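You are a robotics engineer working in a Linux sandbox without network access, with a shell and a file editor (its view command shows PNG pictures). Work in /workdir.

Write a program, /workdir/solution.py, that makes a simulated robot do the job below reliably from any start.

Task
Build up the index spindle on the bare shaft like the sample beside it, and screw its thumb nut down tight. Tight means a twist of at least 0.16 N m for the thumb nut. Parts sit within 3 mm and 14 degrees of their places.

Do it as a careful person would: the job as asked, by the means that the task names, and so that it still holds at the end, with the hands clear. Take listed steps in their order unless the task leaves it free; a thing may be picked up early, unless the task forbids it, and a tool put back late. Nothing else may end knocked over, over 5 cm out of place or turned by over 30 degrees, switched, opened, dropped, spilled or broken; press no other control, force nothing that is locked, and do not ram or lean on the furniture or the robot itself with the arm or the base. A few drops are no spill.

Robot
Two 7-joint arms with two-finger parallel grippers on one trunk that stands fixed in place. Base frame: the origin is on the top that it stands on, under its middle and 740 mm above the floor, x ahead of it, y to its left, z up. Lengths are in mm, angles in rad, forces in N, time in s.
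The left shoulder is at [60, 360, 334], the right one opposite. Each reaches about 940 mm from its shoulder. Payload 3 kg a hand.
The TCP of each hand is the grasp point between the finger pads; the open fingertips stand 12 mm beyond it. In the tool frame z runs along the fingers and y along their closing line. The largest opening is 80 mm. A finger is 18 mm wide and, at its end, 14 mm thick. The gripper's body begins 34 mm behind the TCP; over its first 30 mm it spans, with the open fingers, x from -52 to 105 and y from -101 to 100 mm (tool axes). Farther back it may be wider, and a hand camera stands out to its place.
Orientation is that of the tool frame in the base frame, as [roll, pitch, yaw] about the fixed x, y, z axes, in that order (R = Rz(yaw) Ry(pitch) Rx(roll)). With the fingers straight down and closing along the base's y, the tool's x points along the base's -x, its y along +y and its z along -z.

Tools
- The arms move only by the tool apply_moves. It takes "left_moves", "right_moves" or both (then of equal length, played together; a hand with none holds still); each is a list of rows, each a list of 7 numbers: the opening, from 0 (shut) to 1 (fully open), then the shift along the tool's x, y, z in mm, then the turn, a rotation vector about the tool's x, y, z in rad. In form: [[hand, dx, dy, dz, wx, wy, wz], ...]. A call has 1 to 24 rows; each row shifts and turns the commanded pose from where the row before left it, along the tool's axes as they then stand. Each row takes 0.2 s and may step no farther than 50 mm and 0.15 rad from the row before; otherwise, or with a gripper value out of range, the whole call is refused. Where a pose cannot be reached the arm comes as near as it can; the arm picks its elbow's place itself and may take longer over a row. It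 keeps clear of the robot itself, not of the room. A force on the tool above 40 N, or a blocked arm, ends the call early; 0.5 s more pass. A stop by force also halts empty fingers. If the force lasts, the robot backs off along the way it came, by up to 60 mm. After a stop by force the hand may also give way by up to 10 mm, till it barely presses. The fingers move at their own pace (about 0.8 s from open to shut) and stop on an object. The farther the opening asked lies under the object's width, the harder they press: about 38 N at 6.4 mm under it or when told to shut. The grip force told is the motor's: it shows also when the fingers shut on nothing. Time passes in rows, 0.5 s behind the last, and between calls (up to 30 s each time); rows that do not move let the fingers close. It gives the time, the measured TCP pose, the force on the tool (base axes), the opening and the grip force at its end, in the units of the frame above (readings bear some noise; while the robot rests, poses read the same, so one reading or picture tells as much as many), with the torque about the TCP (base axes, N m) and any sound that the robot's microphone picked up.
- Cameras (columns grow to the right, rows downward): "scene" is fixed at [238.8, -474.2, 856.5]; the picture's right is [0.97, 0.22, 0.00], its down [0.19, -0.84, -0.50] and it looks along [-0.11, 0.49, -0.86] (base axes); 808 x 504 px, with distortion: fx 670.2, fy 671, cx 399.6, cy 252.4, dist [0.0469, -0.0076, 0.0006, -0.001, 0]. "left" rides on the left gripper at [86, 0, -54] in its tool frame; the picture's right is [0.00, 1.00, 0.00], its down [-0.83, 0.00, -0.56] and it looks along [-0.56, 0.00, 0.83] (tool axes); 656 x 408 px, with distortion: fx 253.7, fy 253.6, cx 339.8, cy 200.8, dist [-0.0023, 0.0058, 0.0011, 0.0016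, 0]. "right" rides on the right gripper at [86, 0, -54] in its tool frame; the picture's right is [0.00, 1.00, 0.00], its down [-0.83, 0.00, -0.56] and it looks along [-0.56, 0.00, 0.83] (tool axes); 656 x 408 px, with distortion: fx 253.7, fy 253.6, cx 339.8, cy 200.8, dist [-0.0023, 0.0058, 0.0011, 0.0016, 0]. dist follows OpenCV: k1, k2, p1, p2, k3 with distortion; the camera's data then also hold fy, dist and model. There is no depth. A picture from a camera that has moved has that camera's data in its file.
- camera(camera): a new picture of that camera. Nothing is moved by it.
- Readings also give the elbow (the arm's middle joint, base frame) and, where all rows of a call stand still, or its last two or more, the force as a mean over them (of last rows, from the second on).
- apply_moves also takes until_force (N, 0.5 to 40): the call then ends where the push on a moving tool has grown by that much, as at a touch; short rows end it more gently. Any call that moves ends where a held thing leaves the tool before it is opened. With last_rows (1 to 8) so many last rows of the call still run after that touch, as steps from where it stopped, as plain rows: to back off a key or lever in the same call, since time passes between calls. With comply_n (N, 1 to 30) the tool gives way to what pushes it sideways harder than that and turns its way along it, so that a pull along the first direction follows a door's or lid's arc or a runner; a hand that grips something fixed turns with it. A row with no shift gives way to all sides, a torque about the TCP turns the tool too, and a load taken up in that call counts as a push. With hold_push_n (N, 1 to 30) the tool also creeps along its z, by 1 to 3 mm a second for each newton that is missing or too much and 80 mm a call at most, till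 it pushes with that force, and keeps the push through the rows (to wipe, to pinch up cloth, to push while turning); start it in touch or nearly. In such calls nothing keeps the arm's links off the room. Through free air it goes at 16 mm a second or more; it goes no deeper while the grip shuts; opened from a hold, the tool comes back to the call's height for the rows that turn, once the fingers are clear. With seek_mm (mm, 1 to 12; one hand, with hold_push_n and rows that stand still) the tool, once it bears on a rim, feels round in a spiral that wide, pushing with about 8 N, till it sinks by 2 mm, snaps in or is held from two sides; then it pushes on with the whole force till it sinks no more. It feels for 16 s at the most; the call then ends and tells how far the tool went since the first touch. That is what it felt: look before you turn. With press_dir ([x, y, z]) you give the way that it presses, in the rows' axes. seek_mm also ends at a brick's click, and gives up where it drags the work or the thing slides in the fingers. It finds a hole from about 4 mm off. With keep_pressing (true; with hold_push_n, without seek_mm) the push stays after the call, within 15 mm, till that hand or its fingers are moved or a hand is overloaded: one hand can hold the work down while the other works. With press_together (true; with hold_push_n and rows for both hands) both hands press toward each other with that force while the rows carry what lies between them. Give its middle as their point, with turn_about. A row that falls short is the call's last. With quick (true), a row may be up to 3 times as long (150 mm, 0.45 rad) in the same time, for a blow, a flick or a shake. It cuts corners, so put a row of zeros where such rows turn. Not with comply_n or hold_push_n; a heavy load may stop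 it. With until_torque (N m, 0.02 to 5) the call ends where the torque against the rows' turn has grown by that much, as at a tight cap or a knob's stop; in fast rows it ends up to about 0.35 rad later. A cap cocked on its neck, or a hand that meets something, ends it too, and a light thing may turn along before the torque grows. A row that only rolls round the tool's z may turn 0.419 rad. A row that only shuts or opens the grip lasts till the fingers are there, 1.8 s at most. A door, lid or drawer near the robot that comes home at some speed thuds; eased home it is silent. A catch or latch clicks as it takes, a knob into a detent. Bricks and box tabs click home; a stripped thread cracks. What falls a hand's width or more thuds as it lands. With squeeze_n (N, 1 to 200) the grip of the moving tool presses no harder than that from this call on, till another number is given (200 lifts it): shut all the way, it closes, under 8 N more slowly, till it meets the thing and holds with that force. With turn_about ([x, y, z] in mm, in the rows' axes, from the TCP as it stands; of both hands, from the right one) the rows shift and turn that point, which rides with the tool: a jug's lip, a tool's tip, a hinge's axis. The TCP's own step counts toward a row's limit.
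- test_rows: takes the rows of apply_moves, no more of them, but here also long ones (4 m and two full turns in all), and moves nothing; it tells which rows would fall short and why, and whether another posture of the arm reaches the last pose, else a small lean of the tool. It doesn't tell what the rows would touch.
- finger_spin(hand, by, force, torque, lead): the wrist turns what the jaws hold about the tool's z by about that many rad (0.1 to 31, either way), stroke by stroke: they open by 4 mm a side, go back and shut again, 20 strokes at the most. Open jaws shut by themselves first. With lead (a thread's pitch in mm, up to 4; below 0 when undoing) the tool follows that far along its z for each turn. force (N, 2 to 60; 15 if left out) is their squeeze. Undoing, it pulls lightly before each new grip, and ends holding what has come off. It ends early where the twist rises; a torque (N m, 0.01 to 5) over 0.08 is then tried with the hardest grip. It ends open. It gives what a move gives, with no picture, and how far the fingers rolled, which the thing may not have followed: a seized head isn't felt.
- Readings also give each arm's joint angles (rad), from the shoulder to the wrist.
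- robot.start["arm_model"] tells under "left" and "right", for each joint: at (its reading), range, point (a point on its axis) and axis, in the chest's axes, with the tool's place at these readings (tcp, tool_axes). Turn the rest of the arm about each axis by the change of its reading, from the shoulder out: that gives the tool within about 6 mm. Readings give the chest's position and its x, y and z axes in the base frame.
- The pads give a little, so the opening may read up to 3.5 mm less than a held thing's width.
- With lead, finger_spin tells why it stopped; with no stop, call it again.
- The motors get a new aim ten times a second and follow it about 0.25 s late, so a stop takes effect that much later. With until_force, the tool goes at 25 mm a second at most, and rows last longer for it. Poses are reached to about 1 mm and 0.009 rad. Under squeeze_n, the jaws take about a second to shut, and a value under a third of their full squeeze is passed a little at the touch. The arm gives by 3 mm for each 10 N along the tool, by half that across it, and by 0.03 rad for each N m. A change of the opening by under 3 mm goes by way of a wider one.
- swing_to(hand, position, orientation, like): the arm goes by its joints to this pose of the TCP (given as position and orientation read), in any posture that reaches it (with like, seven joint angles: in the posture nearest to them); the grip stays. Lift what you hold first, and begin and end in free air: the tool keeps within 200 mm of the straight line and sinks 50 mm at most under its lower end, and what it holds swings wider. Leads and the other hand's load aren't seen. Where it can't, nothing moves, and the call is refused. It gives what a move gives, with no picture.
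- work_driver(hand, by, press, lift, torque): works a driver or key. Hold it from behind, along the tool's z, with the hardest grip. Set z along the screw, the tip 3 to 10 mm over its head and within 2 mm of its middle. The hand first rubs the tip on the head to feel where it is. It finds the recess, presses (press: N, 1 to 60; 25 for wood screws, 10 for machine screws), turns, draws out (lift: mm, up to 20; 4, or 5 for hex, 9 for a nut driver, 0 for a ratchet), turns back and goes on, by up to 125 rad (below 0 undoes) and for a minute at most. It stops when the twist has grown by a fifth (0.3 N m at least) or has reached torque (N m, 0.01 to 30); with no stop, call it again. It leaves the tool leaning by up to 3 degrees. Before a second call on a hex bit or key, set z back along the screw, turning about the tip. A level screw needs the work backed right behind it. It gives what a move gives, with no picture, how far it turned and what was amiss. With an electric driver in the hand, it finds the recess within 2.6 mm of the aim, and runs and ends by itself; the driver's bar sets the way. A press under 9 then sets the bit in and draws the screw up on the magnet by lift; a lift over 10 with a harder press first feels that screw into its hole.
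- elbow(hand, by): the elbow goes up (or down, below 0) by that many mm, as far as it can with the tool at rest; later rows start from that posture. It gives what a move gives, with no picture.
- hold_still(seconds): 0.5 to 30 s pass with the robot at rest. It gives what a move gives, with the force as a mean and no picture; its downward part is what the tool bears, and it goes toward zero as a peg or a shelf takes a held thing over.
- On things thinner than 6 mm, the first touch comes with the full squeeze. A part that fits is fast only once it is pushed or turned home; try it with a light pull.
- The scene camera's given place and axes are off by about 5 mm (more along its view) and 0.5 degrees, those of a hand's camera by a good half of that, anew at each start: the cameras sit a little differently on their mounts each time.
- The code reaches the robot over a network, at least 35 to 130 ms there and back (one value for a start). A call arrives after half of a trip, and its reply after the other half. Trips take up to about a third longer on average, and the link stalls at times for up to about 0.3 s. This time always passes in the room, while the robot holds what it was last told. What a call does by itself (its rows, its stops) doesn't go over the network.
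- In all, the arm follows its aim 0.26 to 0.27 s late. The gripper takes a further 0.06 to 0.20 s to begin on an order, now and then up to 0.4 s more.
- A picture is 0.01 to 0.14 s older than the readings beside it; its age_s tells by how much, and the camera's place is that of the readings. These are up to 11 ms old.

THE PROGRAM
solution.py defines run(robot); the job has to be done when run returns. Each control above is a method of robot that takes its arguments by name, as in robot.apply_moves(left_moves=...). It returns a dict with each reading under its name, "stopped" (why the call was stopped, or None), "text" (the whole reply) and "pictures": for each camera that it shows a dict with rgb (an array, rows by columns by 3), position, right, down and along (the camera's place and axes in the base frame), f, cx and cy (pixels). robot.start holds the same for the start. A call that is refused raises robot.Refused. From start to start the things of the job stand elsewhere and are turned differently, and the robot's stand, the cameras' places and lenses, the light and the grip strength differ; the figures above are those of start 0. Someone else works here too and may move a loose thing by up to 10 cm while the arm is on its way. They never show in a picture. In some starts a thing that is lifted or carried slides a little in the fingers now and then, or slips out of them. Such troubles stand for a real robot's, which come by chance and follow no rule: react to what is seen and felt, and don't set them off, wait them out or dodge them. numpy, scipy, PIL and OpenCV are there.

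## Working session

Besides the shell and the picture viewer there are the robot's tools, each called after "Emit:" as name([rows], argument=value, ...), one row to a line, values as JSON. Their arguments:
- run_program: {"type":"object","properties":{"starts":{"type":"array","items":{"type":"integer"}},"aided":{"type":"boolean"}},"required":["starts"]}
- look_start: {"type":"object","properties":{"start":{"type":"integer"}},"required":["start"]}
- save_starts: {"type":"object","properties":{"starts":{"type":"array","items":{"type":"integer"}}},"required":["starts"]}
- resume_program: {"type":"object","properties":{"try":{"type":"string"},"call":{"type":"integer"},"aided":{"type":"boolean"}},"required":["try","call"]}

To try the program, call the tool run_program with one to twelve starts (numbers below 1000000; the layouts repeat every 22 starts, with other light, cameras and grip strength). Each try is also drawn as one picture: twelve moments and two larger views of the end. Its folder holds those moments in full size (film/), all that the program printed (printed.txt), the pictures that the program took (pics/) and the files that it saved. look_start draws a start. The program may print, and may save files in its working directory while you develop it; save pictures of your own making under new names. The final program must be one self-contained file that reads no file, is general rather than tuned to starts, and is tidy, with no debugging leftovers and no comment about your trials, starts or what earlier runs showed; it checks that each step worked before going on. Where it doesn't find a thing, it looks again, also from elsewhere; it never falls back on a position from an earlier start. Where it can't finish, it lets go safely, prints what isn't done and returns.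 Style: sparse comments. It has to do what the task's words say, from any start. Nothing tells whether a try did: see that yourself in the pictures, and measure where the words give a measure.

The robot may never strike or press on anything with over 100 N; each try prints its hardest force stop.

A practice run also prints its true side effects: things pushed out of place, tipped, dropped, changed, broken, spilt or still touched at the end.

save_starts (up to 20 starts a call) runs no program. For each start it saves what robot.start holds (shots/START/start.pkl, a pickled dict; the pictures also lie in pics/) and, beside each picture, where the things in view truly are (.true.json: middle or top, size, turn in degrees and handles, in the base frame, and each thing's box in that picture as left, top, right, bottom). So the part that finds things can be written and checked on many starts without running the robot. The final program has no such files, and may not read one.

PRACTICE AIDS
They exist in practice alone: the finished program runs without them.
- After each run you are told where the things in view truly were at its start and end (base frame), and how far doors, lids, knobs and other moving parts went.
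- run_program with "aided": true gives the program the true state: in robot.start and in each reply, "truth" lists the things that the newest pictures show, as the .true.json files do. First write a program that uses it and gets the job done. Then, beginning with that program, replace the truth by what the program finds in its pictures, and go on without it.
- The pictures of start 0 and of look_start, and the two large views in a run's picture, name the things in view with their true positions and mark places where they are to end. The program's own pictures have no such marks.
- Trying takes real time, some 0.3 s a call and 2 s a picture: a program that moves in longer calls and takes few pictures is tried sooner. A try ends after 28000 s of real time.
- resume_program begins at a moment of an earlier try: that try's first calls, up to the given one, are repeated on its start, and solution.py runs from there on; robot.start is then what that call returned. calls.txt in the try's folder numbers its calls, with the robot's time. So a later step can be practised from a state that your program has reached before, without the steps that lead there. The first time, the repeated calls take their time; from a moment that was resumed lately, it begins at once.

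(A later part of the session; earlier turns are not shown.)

Emit:
run_program(starts=[50,66,67,68,69,70,71,72,73,74,75,76], aided=true)

```text
start 50: the program ran to its end; ended at 762 s after 416 calls; force stops 0; side effects: none; picture: runs/035_start50/film.png
truly, at the start (base frame, mm): toothed pulley middle [128.0, -78.0, 10.0], turned 15.0 degrees; slotted disc middle [261.0, 2.0, 7.0], turned -18.0 degrees; shaft spacer middle [15.0, 212.0, 7.0], turned -134.0 degrees; sensor flag middle [78.0, 214.0, 7.0], turned -102.0 degrees; thumb nut middle [54.0, -192.0, 7.0], turned 73.0 degrees; spindle base middle [155.0, 100.0, 56.0], turned -90.0 degrees
truly, at the end (base frame, mm): toothed pulley middle [155.0, 100.0, 46.0], turned -90.0 degrees; slotted disc middle [155.0, 100.0, 63.0], turned -89.0 degrees; shaft spacer middle [155.0, 100.0, 77.0], turned -173.0 degrees; sensor flag middle [163.0, 100.0, 90.0], turned -89.0 degrees; thumb nut middle [155.0, 100.0, 105.0], turned -118.0 degrees; spindle base middle [155.0, 100.0, 56.0], turned -90.0 degrees
48 survey [154.8  99.7] 179.9 [254.9 359.4] 446.0 pdsft missing []
70  moved pulley [127.3 -78.1   0. ] [ 127.9 -130.9    0. ] t0 y-80 err [-0.1  0.1  0. ] y-0 T0
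457  RULED OUT thumb nut approach 1450 None
560  start nut True tries 1 seeks 1
722  spin right True 17 strokes -0.04
751  twists True [0.01, 0.04, 0.01, 0.09, 0.09, 0.1, 0.13, 0.14, 0.14, 0.21, 0.21, 0.29] grip 42.4
757 TIGHT [154.7  99.5  96.8] t0 y179 err [-0.3 -0.5 -1.2] y0 T0
The spindle is built and its thumb nut is tight.

start 66: the program ran to its end; ended at 575 s after 349 calls; force stops 0; side effects: none; picture: runs/035_start66/film.png
truly, at the start (base frame, mm): toothed pulley middle [57.0, -216.0, 10.0], turned -58.0 degrees; slotted disc middle [145.0, -199.0, 7.0], turned -67.0 degrees; shaft spacer middle [285.0, 166.0, 7.0], turned 31.0 degrees; sensor flag middle [96.0, 197.0, 7.0], turned 161.0 degrees; thumb nut middle [199.0, 137.0, 7.0], turned 13.0 degrees; spindle base middle [155.0, 0.0, 56.0], turned -90.0 degrees
truly, at the end (base frame, mm): toothed pulley middle [155.0, 0.0, 46.0], turned -92.0 degrees; slotted disc middle [155.0, 0.0, 63.0], turned -90.0 degrees; shaft spacer middle [155.0, 0.0, 77.0], turned 114.0 degrees; sensor flag middle [163.0, 0.0, 90.0], turned -91.0 degrees; thumb nut middle [155.0, 0.0, 105.0], turned 21.0 degrees; spindle base middle [155.0, 0.0, 56.0], turned -91.0 degrees
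48 survey [155.  -0.] 179.9 [255.3 260. ] 448.0 pdsft missing []
385  start nut True tries 1 seeks 1
532  spin right True 16 strokes -0.03
565  twists True [0.21, 0.19, 0.17, 0.19, 0.21, 0.21, 0.21, 0.16, 0.07, 0.11, 0.12, 0.11, 0.18, 0.19, 0.22, 0.31] grip 22.6
570 TIGHT [155.   -0.5  97.6] t0 y-180 err [-0.  -0.5 -0.4] y-0 T0
The spindle is built and its thumb nut is tight.

start 67: the program ran to its end; ended at 777 s after 471 calls; force stops 0; side effects: none; picture: runs/035_start67/film.png
truly, at the start (base frame, mm): toothed pulley middle [235.0, 69.0, 10.0], turned 19.0 degrees; slotted disc middle [347.0, -16.0, 7.0], turned 33.0 degrees; shaft spacer middle [187.0, -174.0, 7.0], turned -140.0 degrees; sensor flag middle [159.0, 214.0, 7.0], turned -68.0 degrees; thumb nut middle [130.0, -229.0, 7.0], turned 86.0 degrees; spindle base middle [155.0, 0.0, 56.0], turned -90.0 degrees
truly, at the end (base frame, mm): toothed pulley middle [155.0, 0.0, 46.0], turned -90.0 degrees; slotted disc middle [155.0, 0.0, 63.0], turned -90.0 degrees; shaft spacer middle [155.0, 0.0, 77.0], turned -141.0 degrees; sensor flag middle [163.0, 0.0, 90.0], turned -90.0 degrees; thumb nut middle [155.0, 0.0, 105.0], turned 79.0 degrees; spindle base middle [155.0, 0.0, 56.0], turned -90.0 degrees
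47 survey [154.7  -0.1] 180.0 [254.8 259.6] 446.0 pdsft missing []
128  SLIPPED at [235.3  68.9  69.1] 0.0
138  FIND pulley 1 views [244.8  61.9   0. ] t0 y-80 err [-0.2 -0.1  0. ] y-2 T0
156  SLIPPED at [245.5  63.9  68.8] 0.0
163  FIND pulley 1 views [238.1  77.    0. ] t0 y-72 err [0.1 0.  0. ] y-1 T0
171  RULED OUT pulley approach 1466 None
181  RULED OUT pulley approach 1466 None
190  RULED OUT pulley approach 1466 None
198  RULED OUT pulley approach 1466 None
206  RULED OUT pulley approach 1466 None
215  RULED OUT pulley approach 1466 None
224  RULED OUT pulley approach 1466 None
250  SLIPPED at [228.9  70.7 144.6] 0.0
256  FIND pulley 1 views [238.   77.4   0. ] t0 y-85 err [-0.  -0.6  0. ] y0 T0
266  RULED OUT pulley approach 1466 None
276  RULED OUT pulley approach 1466 None
522  SLIPPED at [ 152.  -217.4  144.6] 0.0
532  FIND thumb nut 1 views [ 150.8 -221.9    0. ] t0 y120 err [-0.2  0.1  0. ] y0 T0
546  RULED OUT thumb nut take 1473 None
729  spin left True 16 strokes -0.01
767  twists True [0.01, -0.01, 0.0, 0.05, 0.1, 0.07, 0.13, 0.05, 0.09, 0.06, 0.18, 0.17, 0.16, 0.15, 0.2, 0.21, 0.28] grip 28.2
772 TIGHT [155.1  -0.3  96.8] t0 y-180 err [ 0.1 -0.3 -1.2] y-0 T0
The spindle is built and its thumb nut is tight.

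start 68: the program ran to its end; ended at 516 s after 310 calls; force stops 1, the hardest at 40 N; side effects: none; picture: runs/035_start68/film.png
truly, at the start (base frame, mm): toothed pulley middle [221.0, -146.0, 10.0], turned 48.0 degrees; slotted disc middle [269.0, 90.0, 7.0], turned 66.0 degrees; shaft spacer middle [144.0, 191.0, 7.0], turned 148.0 degrees; sensor flag middle [201.0, 182.0, 7.0], turned -84.0 degrees; thumb nut middle [290.0, -41.0, 7.0], turned 3.0 degrees; spindle base middle [155.0, 50.0, 56.0], turned -90.0 degrees
truly, at the end (base frame, mm): toothed pulley middle [155.0, 50.0, 46.0], turned -92.0 degrees; slotted disc middle [155.0, 49.0, 63.0], turned -89.0 degrees; shaft spacer middle [155.0, 50.0, 77.0], turned 149.0 degrees; sensor flag middle [163.0, 50.0, 90.0], turned -88.0 degrees; thumb nut middle [155.0, 50.0, 105.0], turned 11.0 degrees; spindle base middle [155.0, 50.0, 56.0], turned -90.0 degrees
51 survey [154.8  50.1] 179.9 [255.1 309.8] 446.0 pdsft missing []
477  spin right True 16 strokes 0.06
506  twists True [0.12, 0.21, 0.18, 0.2, 0.21, 0.24, 0.26] grip 37.9
511 TIGHT [154.6  49.8  97.2] t0 y-179 err [-0.4 -0.2 -0.8] y-0 T0
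The spindle is built and its thumb nut is tight.

start 69: the program ran to its end; ended at 1760 s after 823 calls; force stops 0; side effects: none; picture: runs/035_start69/film.png
truly, at the start (base frame, mm): toothed pulley middle [221.0, -138.0, 10.0], turned 60.0 degrees; slotted disc middle [178.0, -212.0, 7.0], turned 89.0 degrees; shaft spacer middle [174.0, 244.0, 7.0], turned 160.0 degrees; sensor flag middle [41.0, 146.0, 7.0], turned 147.0 degrees; thumb nut middle [314.0, 43.0, 7.0], turned 121.0 degrees; spindle base middle [155.0, 100.0, 56.0], turned -90.0 degrees
truly, at the end (base frame, mm): toothed pulley middle [155.0, 100.0, 46.0], turned -86.0 degrees; thumb nut middle [282.0, 11.0, 14.0], turned -59.0 degrees; spindle base middle [155.0, 100.0, 56.0], turned -90.0 degrees
79 err [-1.5 -6.3 -0.3] y100 T90
440  RULED OUT pulley approach 1456 None
444  FIND pulley 1 views [309.5 -86.4  18.7] t77 y-0 err [ 0.5  6.6 -0.3] y-81 T90
461  moved pulley [309.5 -86.4  18.7] [ 306.8 -102.5   19.1] t88 y171 err [-2.2 -9.5  0.1] y90 T90
506  set down pulley [260.4 -65.2   0. ] t0 y-56 err [ -0.6  -1.2 -10. ] y173 T180
538  SLIPPED at [199.   37.3 147.1] 0.0
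544  FIND pulley 1 views [225.8 -36.7   0. ] t0 y111 err [-0.2  0.3  0. ] y1 T0
661  SLIPPED at [250.5 -92.8 141.5] 0.0
667  FIND disc 1 views [ 204.7 -162.    -0. ] t0 y-18 err [-0.3 -0.  -0. ] y-0 T0
700  SLIPPED at [278.3 -38.4  37.6] 0.1
707  FIND disc 1 views [278.5 -39.1  -0. ] t0 y-15 err [ 0.5 -0.1 -0. ] y-0 T0
847  slid [ 0.1 -0.   2.4] [156.   99.2 125.2] t1 y-8 err [0.  0.2 0.2] y-0 T0
860  thread spacer True tries 2
967  SLIPPED at [311.9  43.1 142.1] 0.2
975  FIND thumb nut 1 views [264.  127.2   0. ] t0 y-104 err [ 1.   0.2 -7. ] y0 T180
982  moved thumb nut [264.  127.2   0. ] [263.6 126.9  14. ] t180 y123 err [ 0.6 -0.1  7. ] y-0 T180
1055  set down thumb nut [286.7  21.   13.5] t86 y136 err [ 6.7  8.  -0.5] y0 T90
1071  RULED OUT thumb nut approach 1466 None
1132  SLIPPED at [281.   -1.7  55.1] 0.0
1140  FIND thumb nut 1 views [ 346.8 -195.5   14. ] t180 y-70 err [ 0.8 -0.5  7. ] y0 T180
1197  SLIPPED at [ 335.4 -173.4  166.2] 0.1
1206  FIND thumb nut 1 views [ 336.1 -176.2    0. ] t0 y33 err [ 0.1 -0.2 -7. ] y-0 T180
1268  moved thumb nut [ 336.1 -176.2    0. ] [ 336.  -177.7   16.4] t169 y-83 err [-0.  -1.7  9.4] y0 T180
1332  RULED OUT thumb nut approach 1466 None
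1375  SLIPPED at [285.9 -26.8 163.3] 0.1
1381  FIND thumb nut 1 views [235.6  73.    0. ] t0 y119 err [-0.4 -0.  -7. ] y-0 T180
1421  moved thumb nut [235.6  73.    0. ] [235.4  73.4  14. ] t180 y-116 err [-0.6  0.4  7. ] y0 T180
1498  set down thumb nut [278.2   7.6  12.9] t79 y136 err [-2.8 -4.4 -1.1] y-0 T90
1519  RULED OUT thumb nut approach 1466 None
1546  SLIPPED at [286.3  24.2  69.1] 0.1
1574  FIND thumb nut 5 views [291.5 -22.6  13.7] t89 y13 err [-1.5  7.4 -0.3] y-0 T90
1605  SLIPPED at [297.8 -45.2 165.5] 0.0
1614  FIND thumb nut 1 views [290.4 -21.5   0. ] t0 y-118 err [ 0.4 -0.5 -7. ] y0 T180
1668  moved thumb nut [290.4 -21.5   0. ] [290.5 -21.3  14. ] t180 y-18 err [ 0.5 -0.3  7. ] y-0 T180
1754  set down thumb nut [277.6   8.4  12.9] t79 y-70 err [-4.4 -2.6 -1.1] y0 T90
Stopped: the thumb nut didn't get onto the shaft.
Not done: the thumb nut isn't on the shaft, the thumb nut isn't tight.

start 70: the program ran to its end; ended at 499 s after 311 calls; force stops 0; side effects: none; picture: runs/035_start70/film.png
truly, at the start (base frame, mm): toothed pulley middle [162.0, 201.0, 10.0], turned -155.0 degrees; slotted disc middle [157.0, -146.0, 7.0], turned 127.0 degrees; shaft spacer middle [119.0, -11.0, 7.0], turned 54.0 degrees; sensor flag middle [254.0, 131.0, 7.0], turned 64.0 degrees; thumb nut middle [320.0, -44.0, 7.0], turned 131.0 degrees; spindle base middle [155.0, 100.0, 56.0], turned -90.0 degrees
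truly, at the end (base frame, mm): toothed pulley middle [155.0, 100.0, 46.0], turned -91.0 degrees; slotted disc middle [155.0, 100.0, 63.0], turned -91.0 degrees; shaft spacer middle [155.0, 100.0, 77.0], turned 53.0 degrees; sensor flag middle [163.0, 100.0, 90.0], turned -89.0 degrees; thumb nut middle [155.0, 100.0, 105.0], turned -137.0 degrees; spindle base middle [155.0, 100.0, 56.0], turned -90.0 degrees
43 survey [154.7  99.9] 180.0 [254.6 359.8] 448.0 pdsft missing []
465  spin right True 16 strokes 0.0
489  twists True [0.12, 0.15, 0.17, 0.17, 0.18, 0.27] grip 23.0
494 TIGHT [154.9  99.7  97. ] t0 y180 err [-0.1 -0.3 -1. ] y0 T0
The spindle is built and its thumb nut is tight.

start 71: the program ran to its end; ended at 233 s after 134 calls; force stops 0; side effects: none; picture: runs/035_start71/film.png
truly, at the start (base frame, mm): toothed pulley middle [310.0, -59.0, 10.0], turned 65.0 degrees; slotted disc middle [112.0, -129.0, 7.0], turned -115.0 degrees; shaft spacer middle [162.0, 255.0, 7.0], turned 71.0 degrees; sensor flag middle [-2.0, 180.0, 7.0], turned 135.0 degrees; thumb nut middle [30.0, -165.0, 7.0], turned -174.0 degrees; spindle base middle [155.0, 0.0, 56.0], turned -90.0 degrees
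truly, at the end (base frame, mm): toothed pulley middle [155.0, 0.0, 46.0], turned -97.0 degrees; slotted disc middle [155.0, 0.0, 63.0], turned -90.0 degrees; shaft spacer middle [149.0, 334.0, 7.0], turned 61.0 degrees; sensor flag middle [-2.0, 180.0, 7.0], turned 135.0 degrees; thumb nut middle [30.0, -165.0, 7.0], turned -174.0 degrees; spindle base middle [155.0, 0.0, 56.0], turned -90.0 degrees
52 survey [154.8  -0. ] 180.0 [254.8 259.6] 446.0 pdsft missing []
207  moved spacer [162.1 254.5   0. ] [149.1 334.2   0. ] t0 y25 err [0.1 0.2 0. ] y0 T0
207  NO PLAN [149.1 334.2   0. ] t0 y25 err [0.1 0.2 0. ] y0 T0
220  FIND spacer 1 views [149.  333.9   0. ] t0 y-14 err [ 0.  -0.1  0. ] y0 T0
220  NO PLAN [149.  333.9   0. ] t0 y-14 err [ 0.  -0.1  0. ] y0 T0
Stopped: the spacer lies where neither hand can take it.
Not done: the spacer isn't on the shaft, the flag isn't on the shaft, the thumb nut isn't on the shaft, the thumb nut isn't tight.

start 72: the program ran to its end; ended at 644 s after 381 calls; force stops 0; side effects: none; picture: runs/035_start72/film.png
truly, at the start (base frame, mm): slotted disc middle [261.0, 2.0, 7.0], turned -18.0 degrees; shaft spacer middle [15.0, 212.0, 7.0], turned -134.0 degrees; sensor flag middle [78.0, 214.0, 7.0], turned -102.0 degrees; thumb nut middle [54.0, -192.0, 7.0], turned 73.0 degrees; spindle base middle [155.0, 100.0, 56.0], turned -90.0 degrees
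truly, at the end (base frame, mm): toothed pulley middle [155.0, 100.0, 46.0], turned -92.0 degrees; slotted disc middle [155.0, 100.0, 63.0], turned -90.0 degrees; shaft spacer middle [155.0, 100.0, 77.0], turned -175.0 degrees; sensor flag middle [163.0, 100.0, 90.0], turned -89.0 degrees; thumb nut middle [155.0, 100.0, 105.0], turned -115.0 degrees; spindle base middle [155.0, 100.0, 56.0], turned -90.0 degrees
41 survey [154.8  99.9] 180.0 [255.  359.8] 446.0 pdsft missing []
368  RULED OUT thumb nut take 1473 None
468  start nut True tries 1 seeks 1
606  spin right True 16 strokes 0.02
634  twists True [0.03, 0.01, 0.03, 0.06, 0.12, 0.15, 0.16, 0.17, 0.23, 0.27] grip 22.8
639 TIGHT [154.9  99.9  97.2] t0 y180 err [-0.1 -0.1 -0.8] y0 T0
The spindle is built and its thumb nut is tight.

start 73: the program ran to its end; ended at 531 s after 332 calls; force stops 0; side effects: none; picture: runs/035_start73/film.png
truly, at the start (base frame, mm): toothed pulley middle [241.0, -227.0, 10.0], turned 47.0 degrees; slotted disc middle [298.0, 21.0, 7.0], turned -7.0 degrees; shaft spacer middle [227.0, 143.0, 7.0], turned -38.0 degrees; sensor flag middle [62.0, 161.0, 7.0], turned -84.0 degrees; thumb nut middle [136.0, 115.0, 7.0], turned -175.0 degrees; spindle base middle [155.0, 0.0, 56.0], turned -90.0 degrees
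truly, at the end (base frame, mm): toothed pulley middle [155.0, 0.0, 46.0], turned -92.0 degrees; slotted disc middle [155.0, 0.0, 63.0], turned -88.0 degrees; shaft spacer middle [155.0, 0.0, 77.0], turned 18.0 degrees; sensor flag middle [163.0, 0.0, 90.0], turned -90.0 degrees; thumb nut middle [155.0, 0.0, 105.0], turned -167.0 degrees; spindle base middle [155.0, 0.0, 56.0], turned -90.0 degrees
44 survey [154.8  -0. ] 179.9 [254.8 259.9] 446.0 pdsft missing []
141  thread pulley True tries 2
222  moved spacer [227.6 143.2   0. ] [294.6  88.5  -0. ] t0 y-117 err [-0.4 -0.5 -0. ] y0 T0
333  start nut True tries 1 seeks 1
484  spin right True 16 strokes 0.02
521  twists True [0.02, -0.01, 0.03, 0.08, 0.09, 0.12, 0.1, 0.12, 0.13, 0.12, 0.1, 0.11, 0.04, 0.0, 0.1, 0.15, 0.21, 0.21, 0.22, 0.27] grip 29.1
526 TIGHT [155.1   0.1  97.3] t0 y179 err [ 0.1  0.1 -0.7] y0 T0
The spindle is built and its thumb nut is tight.

start 74: the program ran to its end; ended at 608 s after 358 calls; force stops 0; side effects: none; picture: runs/035_start74/film.png
truly, at the start (base frame, mm): toothed pulley middle [94.0, -120.0, 10.0], turned -66.0 degrees; slotted disc middle [73.0, -214.0, 7.0], turned -99.0 degrees; shaft spacer middle [124.0, 148.0, 7.0], turned -12.0 degrees; sensor flag middle [278.0, 17.0, 7.0], turned -117.0 degrees; thumb nut middle [190.0, -197.0, 7.0], turned -41.0 degrees; spindle base middle [155.0, 0.0, 56.0], turned -90.0 degrees
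truly, at the end (base frame, mm): toothed pulley middle [155.0, 0.0, 46.0], turned -91.0 degrees; slotted disc middle [155.0, 0.0, 63.0], turned -91.0 degrees; shaft spacer middle [155.0, 0.0, 77.0], turned -91.0 degrees; sensor flag middle [162.0, 0.0, 90.0], turned -91.0 degrees; thumb nut middle [155.0, 0.0, 105.0], turned -34.0 degrees; spindle base middle [155.0, 0.0, 56.0], turned -90.0 degrees
50 survey [154.8   0.1] 180.1 [254.6 260.3] 446.0 pdsft missing []
564  spin left True 16 strokes -0.02
598  twists True [0.17, 0.16, 0.2, 0.16, 0.14, 0.11, 0.06, 0.03, 0.01, 0.05, 0.23, 0.18, 0.25, 0.23] grip 28.9
603 TIGHT [154.8  -0.   97.1] t0 y-180 err [-0.2 -0.  -0.9] y-0 T0
The spindle is built and its thumb nut is tight.

start 75: the program ran to its end; ended at 668 s after 438 calls; force stops 0; side effects: none; picture: runs/035_start75/film.png
truly, at the start (base frame, mm): toothed pulley middle [128.0, 197.0, 10.0], turned -130.0 degrees; slotted disc middle [104.0, -209.0, 7.0], turned -14.0 degrees; shaft spacer middle [245.0, 149.0, 7.0], turned 57.0 degrees; sensor flag middle [266.0, 39.0, 7.0], turned -89.0 degrees; thumb nut middle [302.0, -21.0, 7.0], turned -113.0 degrees; spindle base middle [155.0, 0.0, 56.0], turned -90.0 degrees
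truly, at the end (base frame, mm): toothed pulley middle [155.0, 0.0, 46.0], turned -94.0 degrees; slotted disc middle [155.0, 0.0, 63.0], turned -93.0 degrees; shaft spacer middle [155.0, 0.0, 77.0], turned 57.0 degrees; sensor flag middle [163.0, 0.0, 90.0], turned -93.0 degrees; thumb nut middle [155.0, 0.0, 105.0], turned -84.0 degrees; spindle base middle [155.0, 0.0, 56.0], turned -90.0 degrees
48 survey [154.9  -0.1] 180.0 [255.  259.8] 446.0 pdsft missing []
79  SLIPPED at [130.8 195.9  70.2] 13.6
88  FIND pulley 1 views [129.1 197.5  -0. ] t0 y140 err [ 0.1 -0.5 -0. ] y-1 T0
180  RULED OUT disc take 1473 None
209  SLIPPED at [ 107.1 -199.7   68.6] 8.6
218  FIND disc 1 views [ 111.9 -198.9   -0. ] t0 y-124 err [-0.1  0.1 -0. ] y-0 T0
242  SLIPPED at [ 117.1 -176.1  143.7] 0.0
249  FIND disc 1 views [ 106.6 -200.9   -0. ] t0 y-110 err [ 0.6  0.1 -0. ] y-0 T0
270  SLIPPED at [ 108.6 -202.9   66.8] 0.2
279  FIND disc 1 views [ 109.  -203.4   -0. ] t0 y-115 err [-0.   0.6 -0. ] y1 T0
434  SLIPPED at [300.4 -20.5  63.7] 0.0
443  FIND thumb nut 1 views [302.  -21.9   0. ] t0 y-91 err [-0.   0.1  0. ] y0 T0
626  spin right True 17 strokes 0.03
659  twists True [0.04, 0.03, 0.05, 0.04, 0.06, 0.05, 0.15, 0.15, 0.15, 0.18, 0.2, 0.22, 0.25] grip 30.2
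664 TIGHT [154.6  -0.   96.9] t0 y-179 err [-0.4 -0.  -1.1] y-0 T0
The spindle is built and its thumb nut is tight.

start 76: the program ran to its end; ended at 604 s after 347 calls; force stops 0; side effects: none; picture: runs/035_start76/film.png
truly, at the start (base frame, mm): toothed pulley middle [179.0, -30.0, 10.0], turned -64.0 degrees; slotted disc middle [41.0, -167.0, 7.0], turned 56.0 degrees; shaft spacer middle [341.0, 83.0, 7.0], turned 62.0 degrees; sensor flag middle [74.0, 210.0, 7.0], turned -2.0 degrees; thumb nut middle [297.0, 23.0, 7.0], turned -9.0 degrees; spindle base middle [155.0, 100.0, 56.0], turned -90.0 degrees
truly, at the end (base frame, mm): toothed pulley middle [155.0, 100.0, 46.0], turned -91.0 degrees; slotted disc middle [155.0, 100.0, 63.0], turned -89.0 degrees; shaft spacer middle [155.0, 100.0, 77.0], turned 141.0 degrees; sensor flag middle [163.0, 100.0, 90.0], turned -90.0 degrees; thumb nut middle [155.0, 100.0, 105.0], turned 79.0 degrees; spindle base middle [155.0, 100.0, 56.0], turned -90.0 degrees
44 survey [154.8  99.8] 180.0 [254.7 360.1] 446.0 pdsft missing []
319  RULED OUT flag take 1473 None
573  spin right True 16 strokes 0.01
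594  twists True [0.25, 0.21, 0.24] grip 25.8
599 TIGHT [154.9 100.1  97.5] t0 y180 err [-0.1  0.1 -0.5] y-0 T0
The spindle is built and its thumb nut is tight.
```

```bash
cd /workdir/runs && ls 035_start69 | head -8; grep -n "thumb nut\|SLIP\|stopped" 035_start69/trace.txt | grep -v "rec " | awk -F: '$1>0' | sed -n '1,400p' | cut -c1-190 | awk '{split($1,a,":"); if (a[2]+0>930) print}' | head -120
```

```text
calls.txt
film
film.png
p000__survey.pkl
p001__survey.pkl
p002__survey.pkl
p003__survey.pkl
p004__survey.pkl
240:948.3 plan thumb nut [313.3  43.5   0. ] t0 y-60 err [-0.7  0.5  0. ] y-0 T0 right m20 p0.00 direct 0s
243:956.1   notice thumb nut True [313.9  43.4  -0. ] t0 y-105 err [-0.1  0.4 -0. ] y-0 T0
248:975.1   notice thumb nut True [264.  127.2   0. ] t0 y-104 err [ 1.   0.2 -7. ] y0 T180
249:975.1 plan thumb nut [264.  127.2   0. ] t0 y-104 err [ 1.   0.2 -7. ] y0 T180 right m19 p0.00 direct 0s
252:981.6   notice thumb nut True [263.6 126.9  14. ] t180 y123 err [ 0.6 -0.1  7. ] y-0 T180
253:981.6 plan thumb nut [263.6 126.9  14. ] t180 y123 err [ 0.6 -0.1  7. ] y-0 T180 left m6 p-0.49 stage 11s
256:1027.7   notice thumb nut True [262.6 127.9  14. ] t180 y122 err [-0.4  0.9  7. ] y-0 T180
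259:1048.2 apply_moves stopped: stopped in row 10 (left hand): the force on the tool changed by as much as was asked; the commanded pose now lies on the row's line, as far along as the tool 
263:1054.9   notice thumb nut True [286.7  21.   13.5] t86 y136 err [ 6.7  8.  -0.5] y0 T90
264:1054.9 plan thumb nut [286.7  21.   13.5] t86 y136 err [ 6.7  8.  -0.5] y0 T90 left m6 p-0.09 stage 8s
267:1071.2   notice thumb nut True [287.8  22.4  14.2] t91 y143 err [7.8 9.4 0.2] y0 T90
268:1071.2 plan thumb nut [287.8  22.4  14.2] t91 y143 err [7.8 9.4 0.2] y0 T90 right m7 p-0.14 stage 8s
271:1112.3   notice thumb nut True [287.2  22.   14.2] t91 y142 err [7.2 9.  0.2] y0 T90
273:1127.0 apply_moves stopped: stopped in row 7 (right hand): the held thing left the tool; the commanded pose is now the measured one sound: None
276:1140.2   notice thumb nut True [ 346.8 -195.5   14. ] t180 y-70 err [ 0.8 -0.5  7. ] y0 T180
277:1140.2 plan thumb nut [ 346.8 -195.5   14. ] t180 y-70 err [ 0.8 -0.5  7. ] y0 T180 left m7 p-0.49 stage 11s
280:1186.7   notice thumb nut True [ 346.3 -194.7   14. ] t180 y-69 err [0.3 0.3 7. ] y0 T180
284:1205.9   notice thumb nut True [ 336.1 -176.2    0. ] t0 y33 err [ 0.1 -0.2 -7. ] y-0 T180
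285:1205.9 plan thumb nut [ 336.1 -176.2    0. ] t0 y33 err [ 0.1 -0.2 -7. ] y-0 T180 right m20 p0.25 direct 30s
288:1268.0   notice thumb nut True [ 336.  -177.7   16.4] t169 y-83 err [-0.  -1.7  9.4] y0 T180
289:1268.0 plan thumb nut [ 336.  -177.7   16.4] t169 y-83 err [-0.  -1.7  9.4] y0 T180 left m9 p-0.32 stage 15s
292:1331.7   notice thumb nut True [ 335.6 -176.5   14. ] t180 y-84 err [-0.4 -0.5  7. ] y0 T180
293:1331.7 plan thumb nut [ 335.6 -176.5   14. ] t180 y-84 err [-0.4 -0.5  7. ] y0 T180 left m8 p-0.49 stage 16s
296:1360.3   notice thumb nut True [ 335.7 -176.2   14. ] t180 y-83 err [-0.3 -0.2  7. ] y0 T180
298:1371.2 apply_moves stopped: stopped in row 15 (left hand): the held thing left the tool; the commanded pose is now the measured one sound: None
301:1381.0   notice thumb nut True [235.6  73.    0. ] t0 y119 err [-0.4 -0.  -7. ] y-0 T180
302:1381.0 plan thumb nut [235.6  73.    0. ] t0 y119 err [-0.4 -0.  -7. ] y-0 T180 right m17 p0.00 direct 4s
305:1420.7   notice thumb nut True [235.4  73.4  14. ] t180 y-116 err [-0.6  0.4  7. ] y0 T180
306:1420.7 plan thumb nut [235.4  73.4  14. ] t180 y-116 err [-0.6  0.4  7. ] y0 T180 left m8 p-0.51 stage 15s
309:1470.9   notice thumb nut True [235.1  73.6  14. ] t180 y-117 err [-0.9  0.6  7. ] y0 T180
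312:1491.2 apply_moves stopped: stopped in row 11 (left hand): the force on the tool changed by as much as was asked; the commanded pose now lies on the row's line, as far along as the tool 
316:1498.4   notice thumb nut True [278.2   7.6  12.9] t79 y136 err [-2.8 -4.4 -1.1] y-0 T90
317:1498.4 plan thumb nut [278.2   7.6  12.9] t79 y136 err [-2.8 -4.4 -1.1] y-0 T90 left m9 p-0.49 stage 11s
321:1518.8   notice thumb nut True [276.2   5.1  13.9] t90 y-33 err [-4.8 -6.9 -0.1] y0 T90
322:1518.8 plan thumb nut [276.2   5.1  13.9] t90 y-33 err [-4.8 -6.9 -0.1] y0 T90 left m8 p-0.16 stage 10s
325:1537.1   notice thumb nut True [276.5   5.2  14.1] t91 y-29 err [-4.5 -6.8  0.1] y0 T90
329:1552.8   notice thumb nut False None true [293. -30.  14.] t90
330:1552.8   on shaft thumb nut False None true [293. -30.  14.] t90 
332:1559.3   notice thumb nut False None true [293. -30.  14.] t90
333:1559.3   on shaft thumb nut False None true [293. -30.  14.] t90 
335:1565.2   notice thumb nut False None true [293. -30.  14.] t90
336:1565.2   on shaft thumb nut False None true [293. -30.  14.] t90 
339:1568.8   notice thumb nut False None true [293. -30.  14.] t90
340:1568.8   on shaft thumb nut False None true [293. -30.  14.] t90 
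343:1574.1   notice thumb nut True [291.5 -22.6  13.7] t89 y13 err [-1.5  7.4 -0.3] y-0 T90
344:1574.1 plan thumb nut [291.5 -22.6  13.7] t89 y13 err [-1.5  7.4 -0.3] y-0 T90 left m8 p-0.12 stage 10s
347:1594.4   notice thumb nut True [291.4 -23.1  14. ] t91 y16 err [-1.6  6.9  0. ] y-0 T90
351:1613.6   notice thumb nut True [290.4 -21.5   0. ] t0 y-118 err [ 0.4 -0.5 -7. ] y0 T180
352:1613.6 plan thumb nut [290.4 -21.5   0. ] t0 y-118 err [ 0.4 -0.5 -7. ] y0 T180 right m20 p0.00 direct 11s
355:1668.5   notice thumb nut True [290.5 -21.3  14. ] t180 y-18 err [ 0.5 -0.3  7. ] y-0 T180
356:1668.5 plan thumb nut [290.5 -21.3  14. ] t180 y-18 err [ 0.5 -0.3  7. ] y-0 T180 left m12 p-0.52 stage 16s
359:1725.6   notice thumb nut True [289.9 -21.3  14. ] t180 y-18 err [-0.1 -0.3  7. ] y-0 T180
362:1747.0 apply_moves stopped: stopped in row 11 (left hand): the force on the tool changed by as much as was asked; the commanded pose now lies on the row's line, as far along as the tool 
366:1753.9   notice thumb nut True [277.6   8.4  12.9] t79 y-70 err [-4.4 -2.6 -1.1] y0 T90
```

```bash
cd /workdir/runs && awk '$1>160 && $1<300' 035_start67/trace.txt | grep -v "rec " | cut -c1-170 | head -60; echo; grep -n -B6 -A8 "stopped:.*40\|stopped:.*force" 035_start68/trace.txt | cut -c1-220 | head -50
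```

```text
163.3 look 19 find left [257.2  57.1 191.3]
163.3   notice pulley True [238.1  77.    0. ] t0 y-72 err [0.1 0.  0. ] y-1 T0
163.3 plan pulley [238.1  77.    0. ] t0 y-72 err [0.1 0.  0. ] y-1 T0 left m18 p0.00 direct 1s
170.8 look 20 approach left [238.2  77.3  68.6]
170.8   notice pulley True [238.2  77.5   0. ] t0 y-71 err [0.2 0.5 0. ] y-0 T0
170.8 plan pulley [238.2  77.5   0. ] t0 y-71 err [0.2 0.5 0. ] y-0 T0 left m18 p0.00 direct 1s
181.2 look 21 approach left [237.8  77.6  68.3]
181.2   notice pulley True [238.2  77.4   0. ] t0 y-71 err [0.2 0.4 0. ] y0 T0
181.2 plan pulley [238.2  77.4   0. ] t0 y-71 err [0.2 0.4 0. ] y0 T0 left m18 p0.00 direct 0s
190.0 look 22 approach left [238.5  77.5  68.9]
190.0   notice pulley True [238.3  77.1   0. ] t0 y-69 err [0.3 0.1 0. ] y2 T0
190.0 plan pulley [238.3  77.1   0. ] t0 y-69 err [0.3 0.1 0. ] y2 T0 left m18 p0.00 direct 0s
197.7 look 23 approach left [237.1  76.5  69. ]
197.7   notice pulley True [238.3  77.3   0. ] t0 y-70 err [0.3 0.3 0. ] y1 T0
197.7 plan pulley [238.3  77.3   0. ] t0 y-70 err [0.3 0.3 0. ] y1 T0 left m18 p0.00 direct 0s
205.5 look 24 approach left [237.6  77.8  69.3]
205.5   notice pulley True [238.2  77.1   0. ] t0 y-70 err [0.2 0.1 0. ] y1 T0
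205.5 plan pulley [238.2  77.1   0. ] t0 y-70 err [0.2 0.1 0. ] y1 T0 left m17 p0.00 direct 1s
214.8 look 25 approach left [238.4  77.3  68.8]
214.8   notice pulley True [237.9  77.1   0. ] t0 y-70 err [-0.1  0.1  0. ] y1 T0
214.8 plan pulley [237.9  77.1   0. ] t0 y-70 err [-0.1  0.1  0. ] y1 T0 left m18 p0.00 direct 1s
223.8 look 26 approach left [238.4  77.2  68.2]
223.8   notice pulley True [238.3  77.4   0. ] t0 y-70 err [0.3 0.4 0. ] y1 T0
223.8 plan pulley [238.3  77.4   0. ] t0 y-70 err [0.3 0.4 0. ] y1 T0 left m17 p0.00 direct 1s
236.6 look 27 approach left [238.1  77.7  69.1]
236.6   notice pulley True [238.2  77.3   0. ] t0 y-71 err [0.2 0.3 0. ] y0 T0
245.8 look 28 take left [237.2  77.3  19.2]
245.8  take [238.2  77.1   0. ] t0 y-71 err [0.2 0.1 0. ] y0 T0 w 36.7
248.8 apply_moves stopped: stopped in row 3 (left hand): the held thing left the tool; the commanded pose is now the measured one sound: None
256.4 look 29 find left [242.8  70.  191.5]
256.4   notice pulley True [238.   77.4   0. ] t0 y-85 err [-0.  -0.6  0. ] y0 T0
256.4 plan pulley [238.   77.4   0. ] t0 y-85 err [-0.  -0.6  0. ] y0 T0 left m18 p0.00 direct 1s
265.8 look 30 approach left [237.8  78.3  68.7]
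265.8   notice pulley True [238.3  77.3   0. ] t0 y-84 err [ 0.3 -0.7  0. ] y1 T0
265.8 plan pulley [238.3  77.3   0. ] t0 y-84 err [ 0.3 -0.7  0. ] y1 T0 left m13 p0.00 direct 3s
276.2 look 31 approach left [238.   77.7  68.2]
276.2   notice pulley True [238.2  77.5   0. ] t0 y-84 err [ 0.2 -0.5  0. ] y1 T0
276.2 plan pulley [238.2  77.5   0. ] t0 y-84 err [ 0.2 -0.5  0. ] y1 T0 left m13 p0.00 direct 3s
290.9 look 32 approach left [238.1  76.9  69.3]
290.9   notice pulley True [238.3  77.6  -0. ] t0 y-85 err [ 0.3 -0.4 -0. ] y0 T0

91-309.1   notice thumb nut True [290.4 -40.7   0. ] t0 y101 err [0.4 0.3 0. ] y-0 T0
92-317.3 look 31 take right [290.5 -39.7  15.6]
93-317.3  take [290.9 -40.1  -0. ] t0 y101 err [ 0.9 -0.1 -0. ] y-0 T0 w 26.7
94-323.9 look 32 deliver right [153.2  50.  140.9]
95-323.9   in hand [153.5  49.7 125.3] t0 y101 err [ 0.5 -0.3 -0.7] y-0 T0
96-323.9   spindle True 3 [154.73, 49.88] 179.9 [155.0, 50.0, 56.0] -90.0
97:326.1 apply_moves stopped: stopped in row 9 (right hand): the force on the tool changed by as much as was asked; the commanded pose now lies on the row's line, as far along as the tool got sound: None
98-328.7    carry False {'until_force': 8} [155.1  49.6 120.6] short [ 0.7 -0.6  0.5] F [ 0.   0.7 -3.4] [0.01, -0.03, 0.02]
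99-334.4 look 33 inspect right [155.9  49.7 157. ]
100-334.4   spindle True 3 [154.49, 49.65] 180.0 [155.0, 50.0, 56.0] -90.0
101-334.4   on shaft thumb nut True [154.5  49.7 104.5] t0 y178 err [-0.5 -0.3 -0.5] y-0 T0 0.82
102-334.4 FITTED thumb nut [154.5  49.7 104.5] t0 y178 err [-0.5 -0.3 -0.5] y-0 T0
103-352.1   roll True [154.9  49.7 117.3] yaw -0.01 [0.01, 0.26, 1.23, 2.64, -0.54, 0.48, 1.74] [ 1.4 -3.7  0.2] [0.04, -0.03, -0.01] 26.8 9.6
104-360.4   roll True [155.4  49.6 117.1] yaw -0.01 [0.05, 0.23, 1.2, 2.64, -0.5, 0.46, 1.71] [ 0.9 -2.6  0.4] [-0.03, -0.03, -0.01] 27.8 11.3
105-368.7   roll True [155.   49.7 116.3] yaw -0.00 [0.09, 0.21, 1.17, 2.65, -0.46, 0.45, 1.68] [ 0.3  2.5 -1.7] [-0.01, 0.0, -0.01] 26.9 10.8
--
117-468.4   roll True [154.8  49.8 113.5] yaw 0.00 [0.51, 0.12, 0.79, 2.67, -0.22, 0.39, 1.5] [-0.2  0.2  0.6] [-0.02, -0.01, 0.01] 26.8 9.4
118-474.3 apply_moves stopped: stopped in row 8 (right hand): the torque grew by the amount asked; the commanded pose is now the measured one sound: None
119-476.8   roll False [155.7  49.9 114. ] yaw 0.09 [0.52, 0.11, 0.78, 2.67, -0.2, 0.39, 1.39] [-1.   0.2 -0.2] [-0.04, 0.01, 0.06] 27.4 10.9
120-481.3 look 34 inspect right [155.6  50.1 156.5]
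121-481.3   spindle True 3 [154.67, 50.01] 179.9 [155.0, 50.0, 56.0] -90.0
122-481.3   on shaft thumb nut True [154.7  50.   97.3] t0 y-177 err [-0.3  0.  -0.7] y-0 T0 0.67
123:484.2 swing_to stopped: stopped (right hand): the force on the tool passed its limit at 40 N (the readings are from after the stop); the commanded pose is now the measured one sound: None
124-511.4 look 35 inspect right [154.   49.9 157.1]
125-511.4   spindle True 3 [154.65, 49.83] 180.0 [155.0, 50.0, 56.0] -90.0
126-511.4   on shaft thumb nut True [154.6  49.8  97.2] t0 y-179 err [-0.4 -0.2 -0.8] y-0 T0 0.74
```

```bash
cd /workdir/runs && awk '$2+0>470 || $3+0>470' 035_start68/calls.txt | head -5 | cut -c1-300; grep -n "swing_to" 035_start68/calls.txt | tail -8 | cut -c1-400; tail -32 035_start68/calls.txt | cut -c1-260 | head -24
```

```text
275 471.9 s apply_moves
276 474.3 s apply_moves
277 476.8 s apply_moves
278 478.3 s apply_moves
279 479.3 s apply_moves
186:186 306.6 s swing_to
211:211 342.1 s swing_to
284:284 486.1 s swing_to
285:285 487.7 s swing_to
286:286 488.7 s swing_to
287:287 489.9 s swing_to
288:288 491.2 s swing_to
289:289 492.1 s swing_to
279 479.3 s apply_moves
280 480.2 s apply_moves
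281 481.3 s hold_still
282 481.4 s camera
283 484.2 s apply_moves
284 486.1 s swing_to
285 487.7 s swing_to
286 488.7 s swing_to
287 489.9 s swing_to
288 491.2 s swing_to
289 492.1 s swing_to
290 492.2 s test_rows
291 493.2 s apply_moves
292 495.3 s apply_moves
293 496.5 s apply_moves
294 498.2 s apply_moves
295 499.4 s apply_moves
296 500.5 s apply_moves
297 501.5 s apply_moves
298 502.6 s apply_moves
299 503.6 s apply_moves
300 504.7 s apply_moves
301 505.7 s apply_moves
302 508.0 s apply_moves
```

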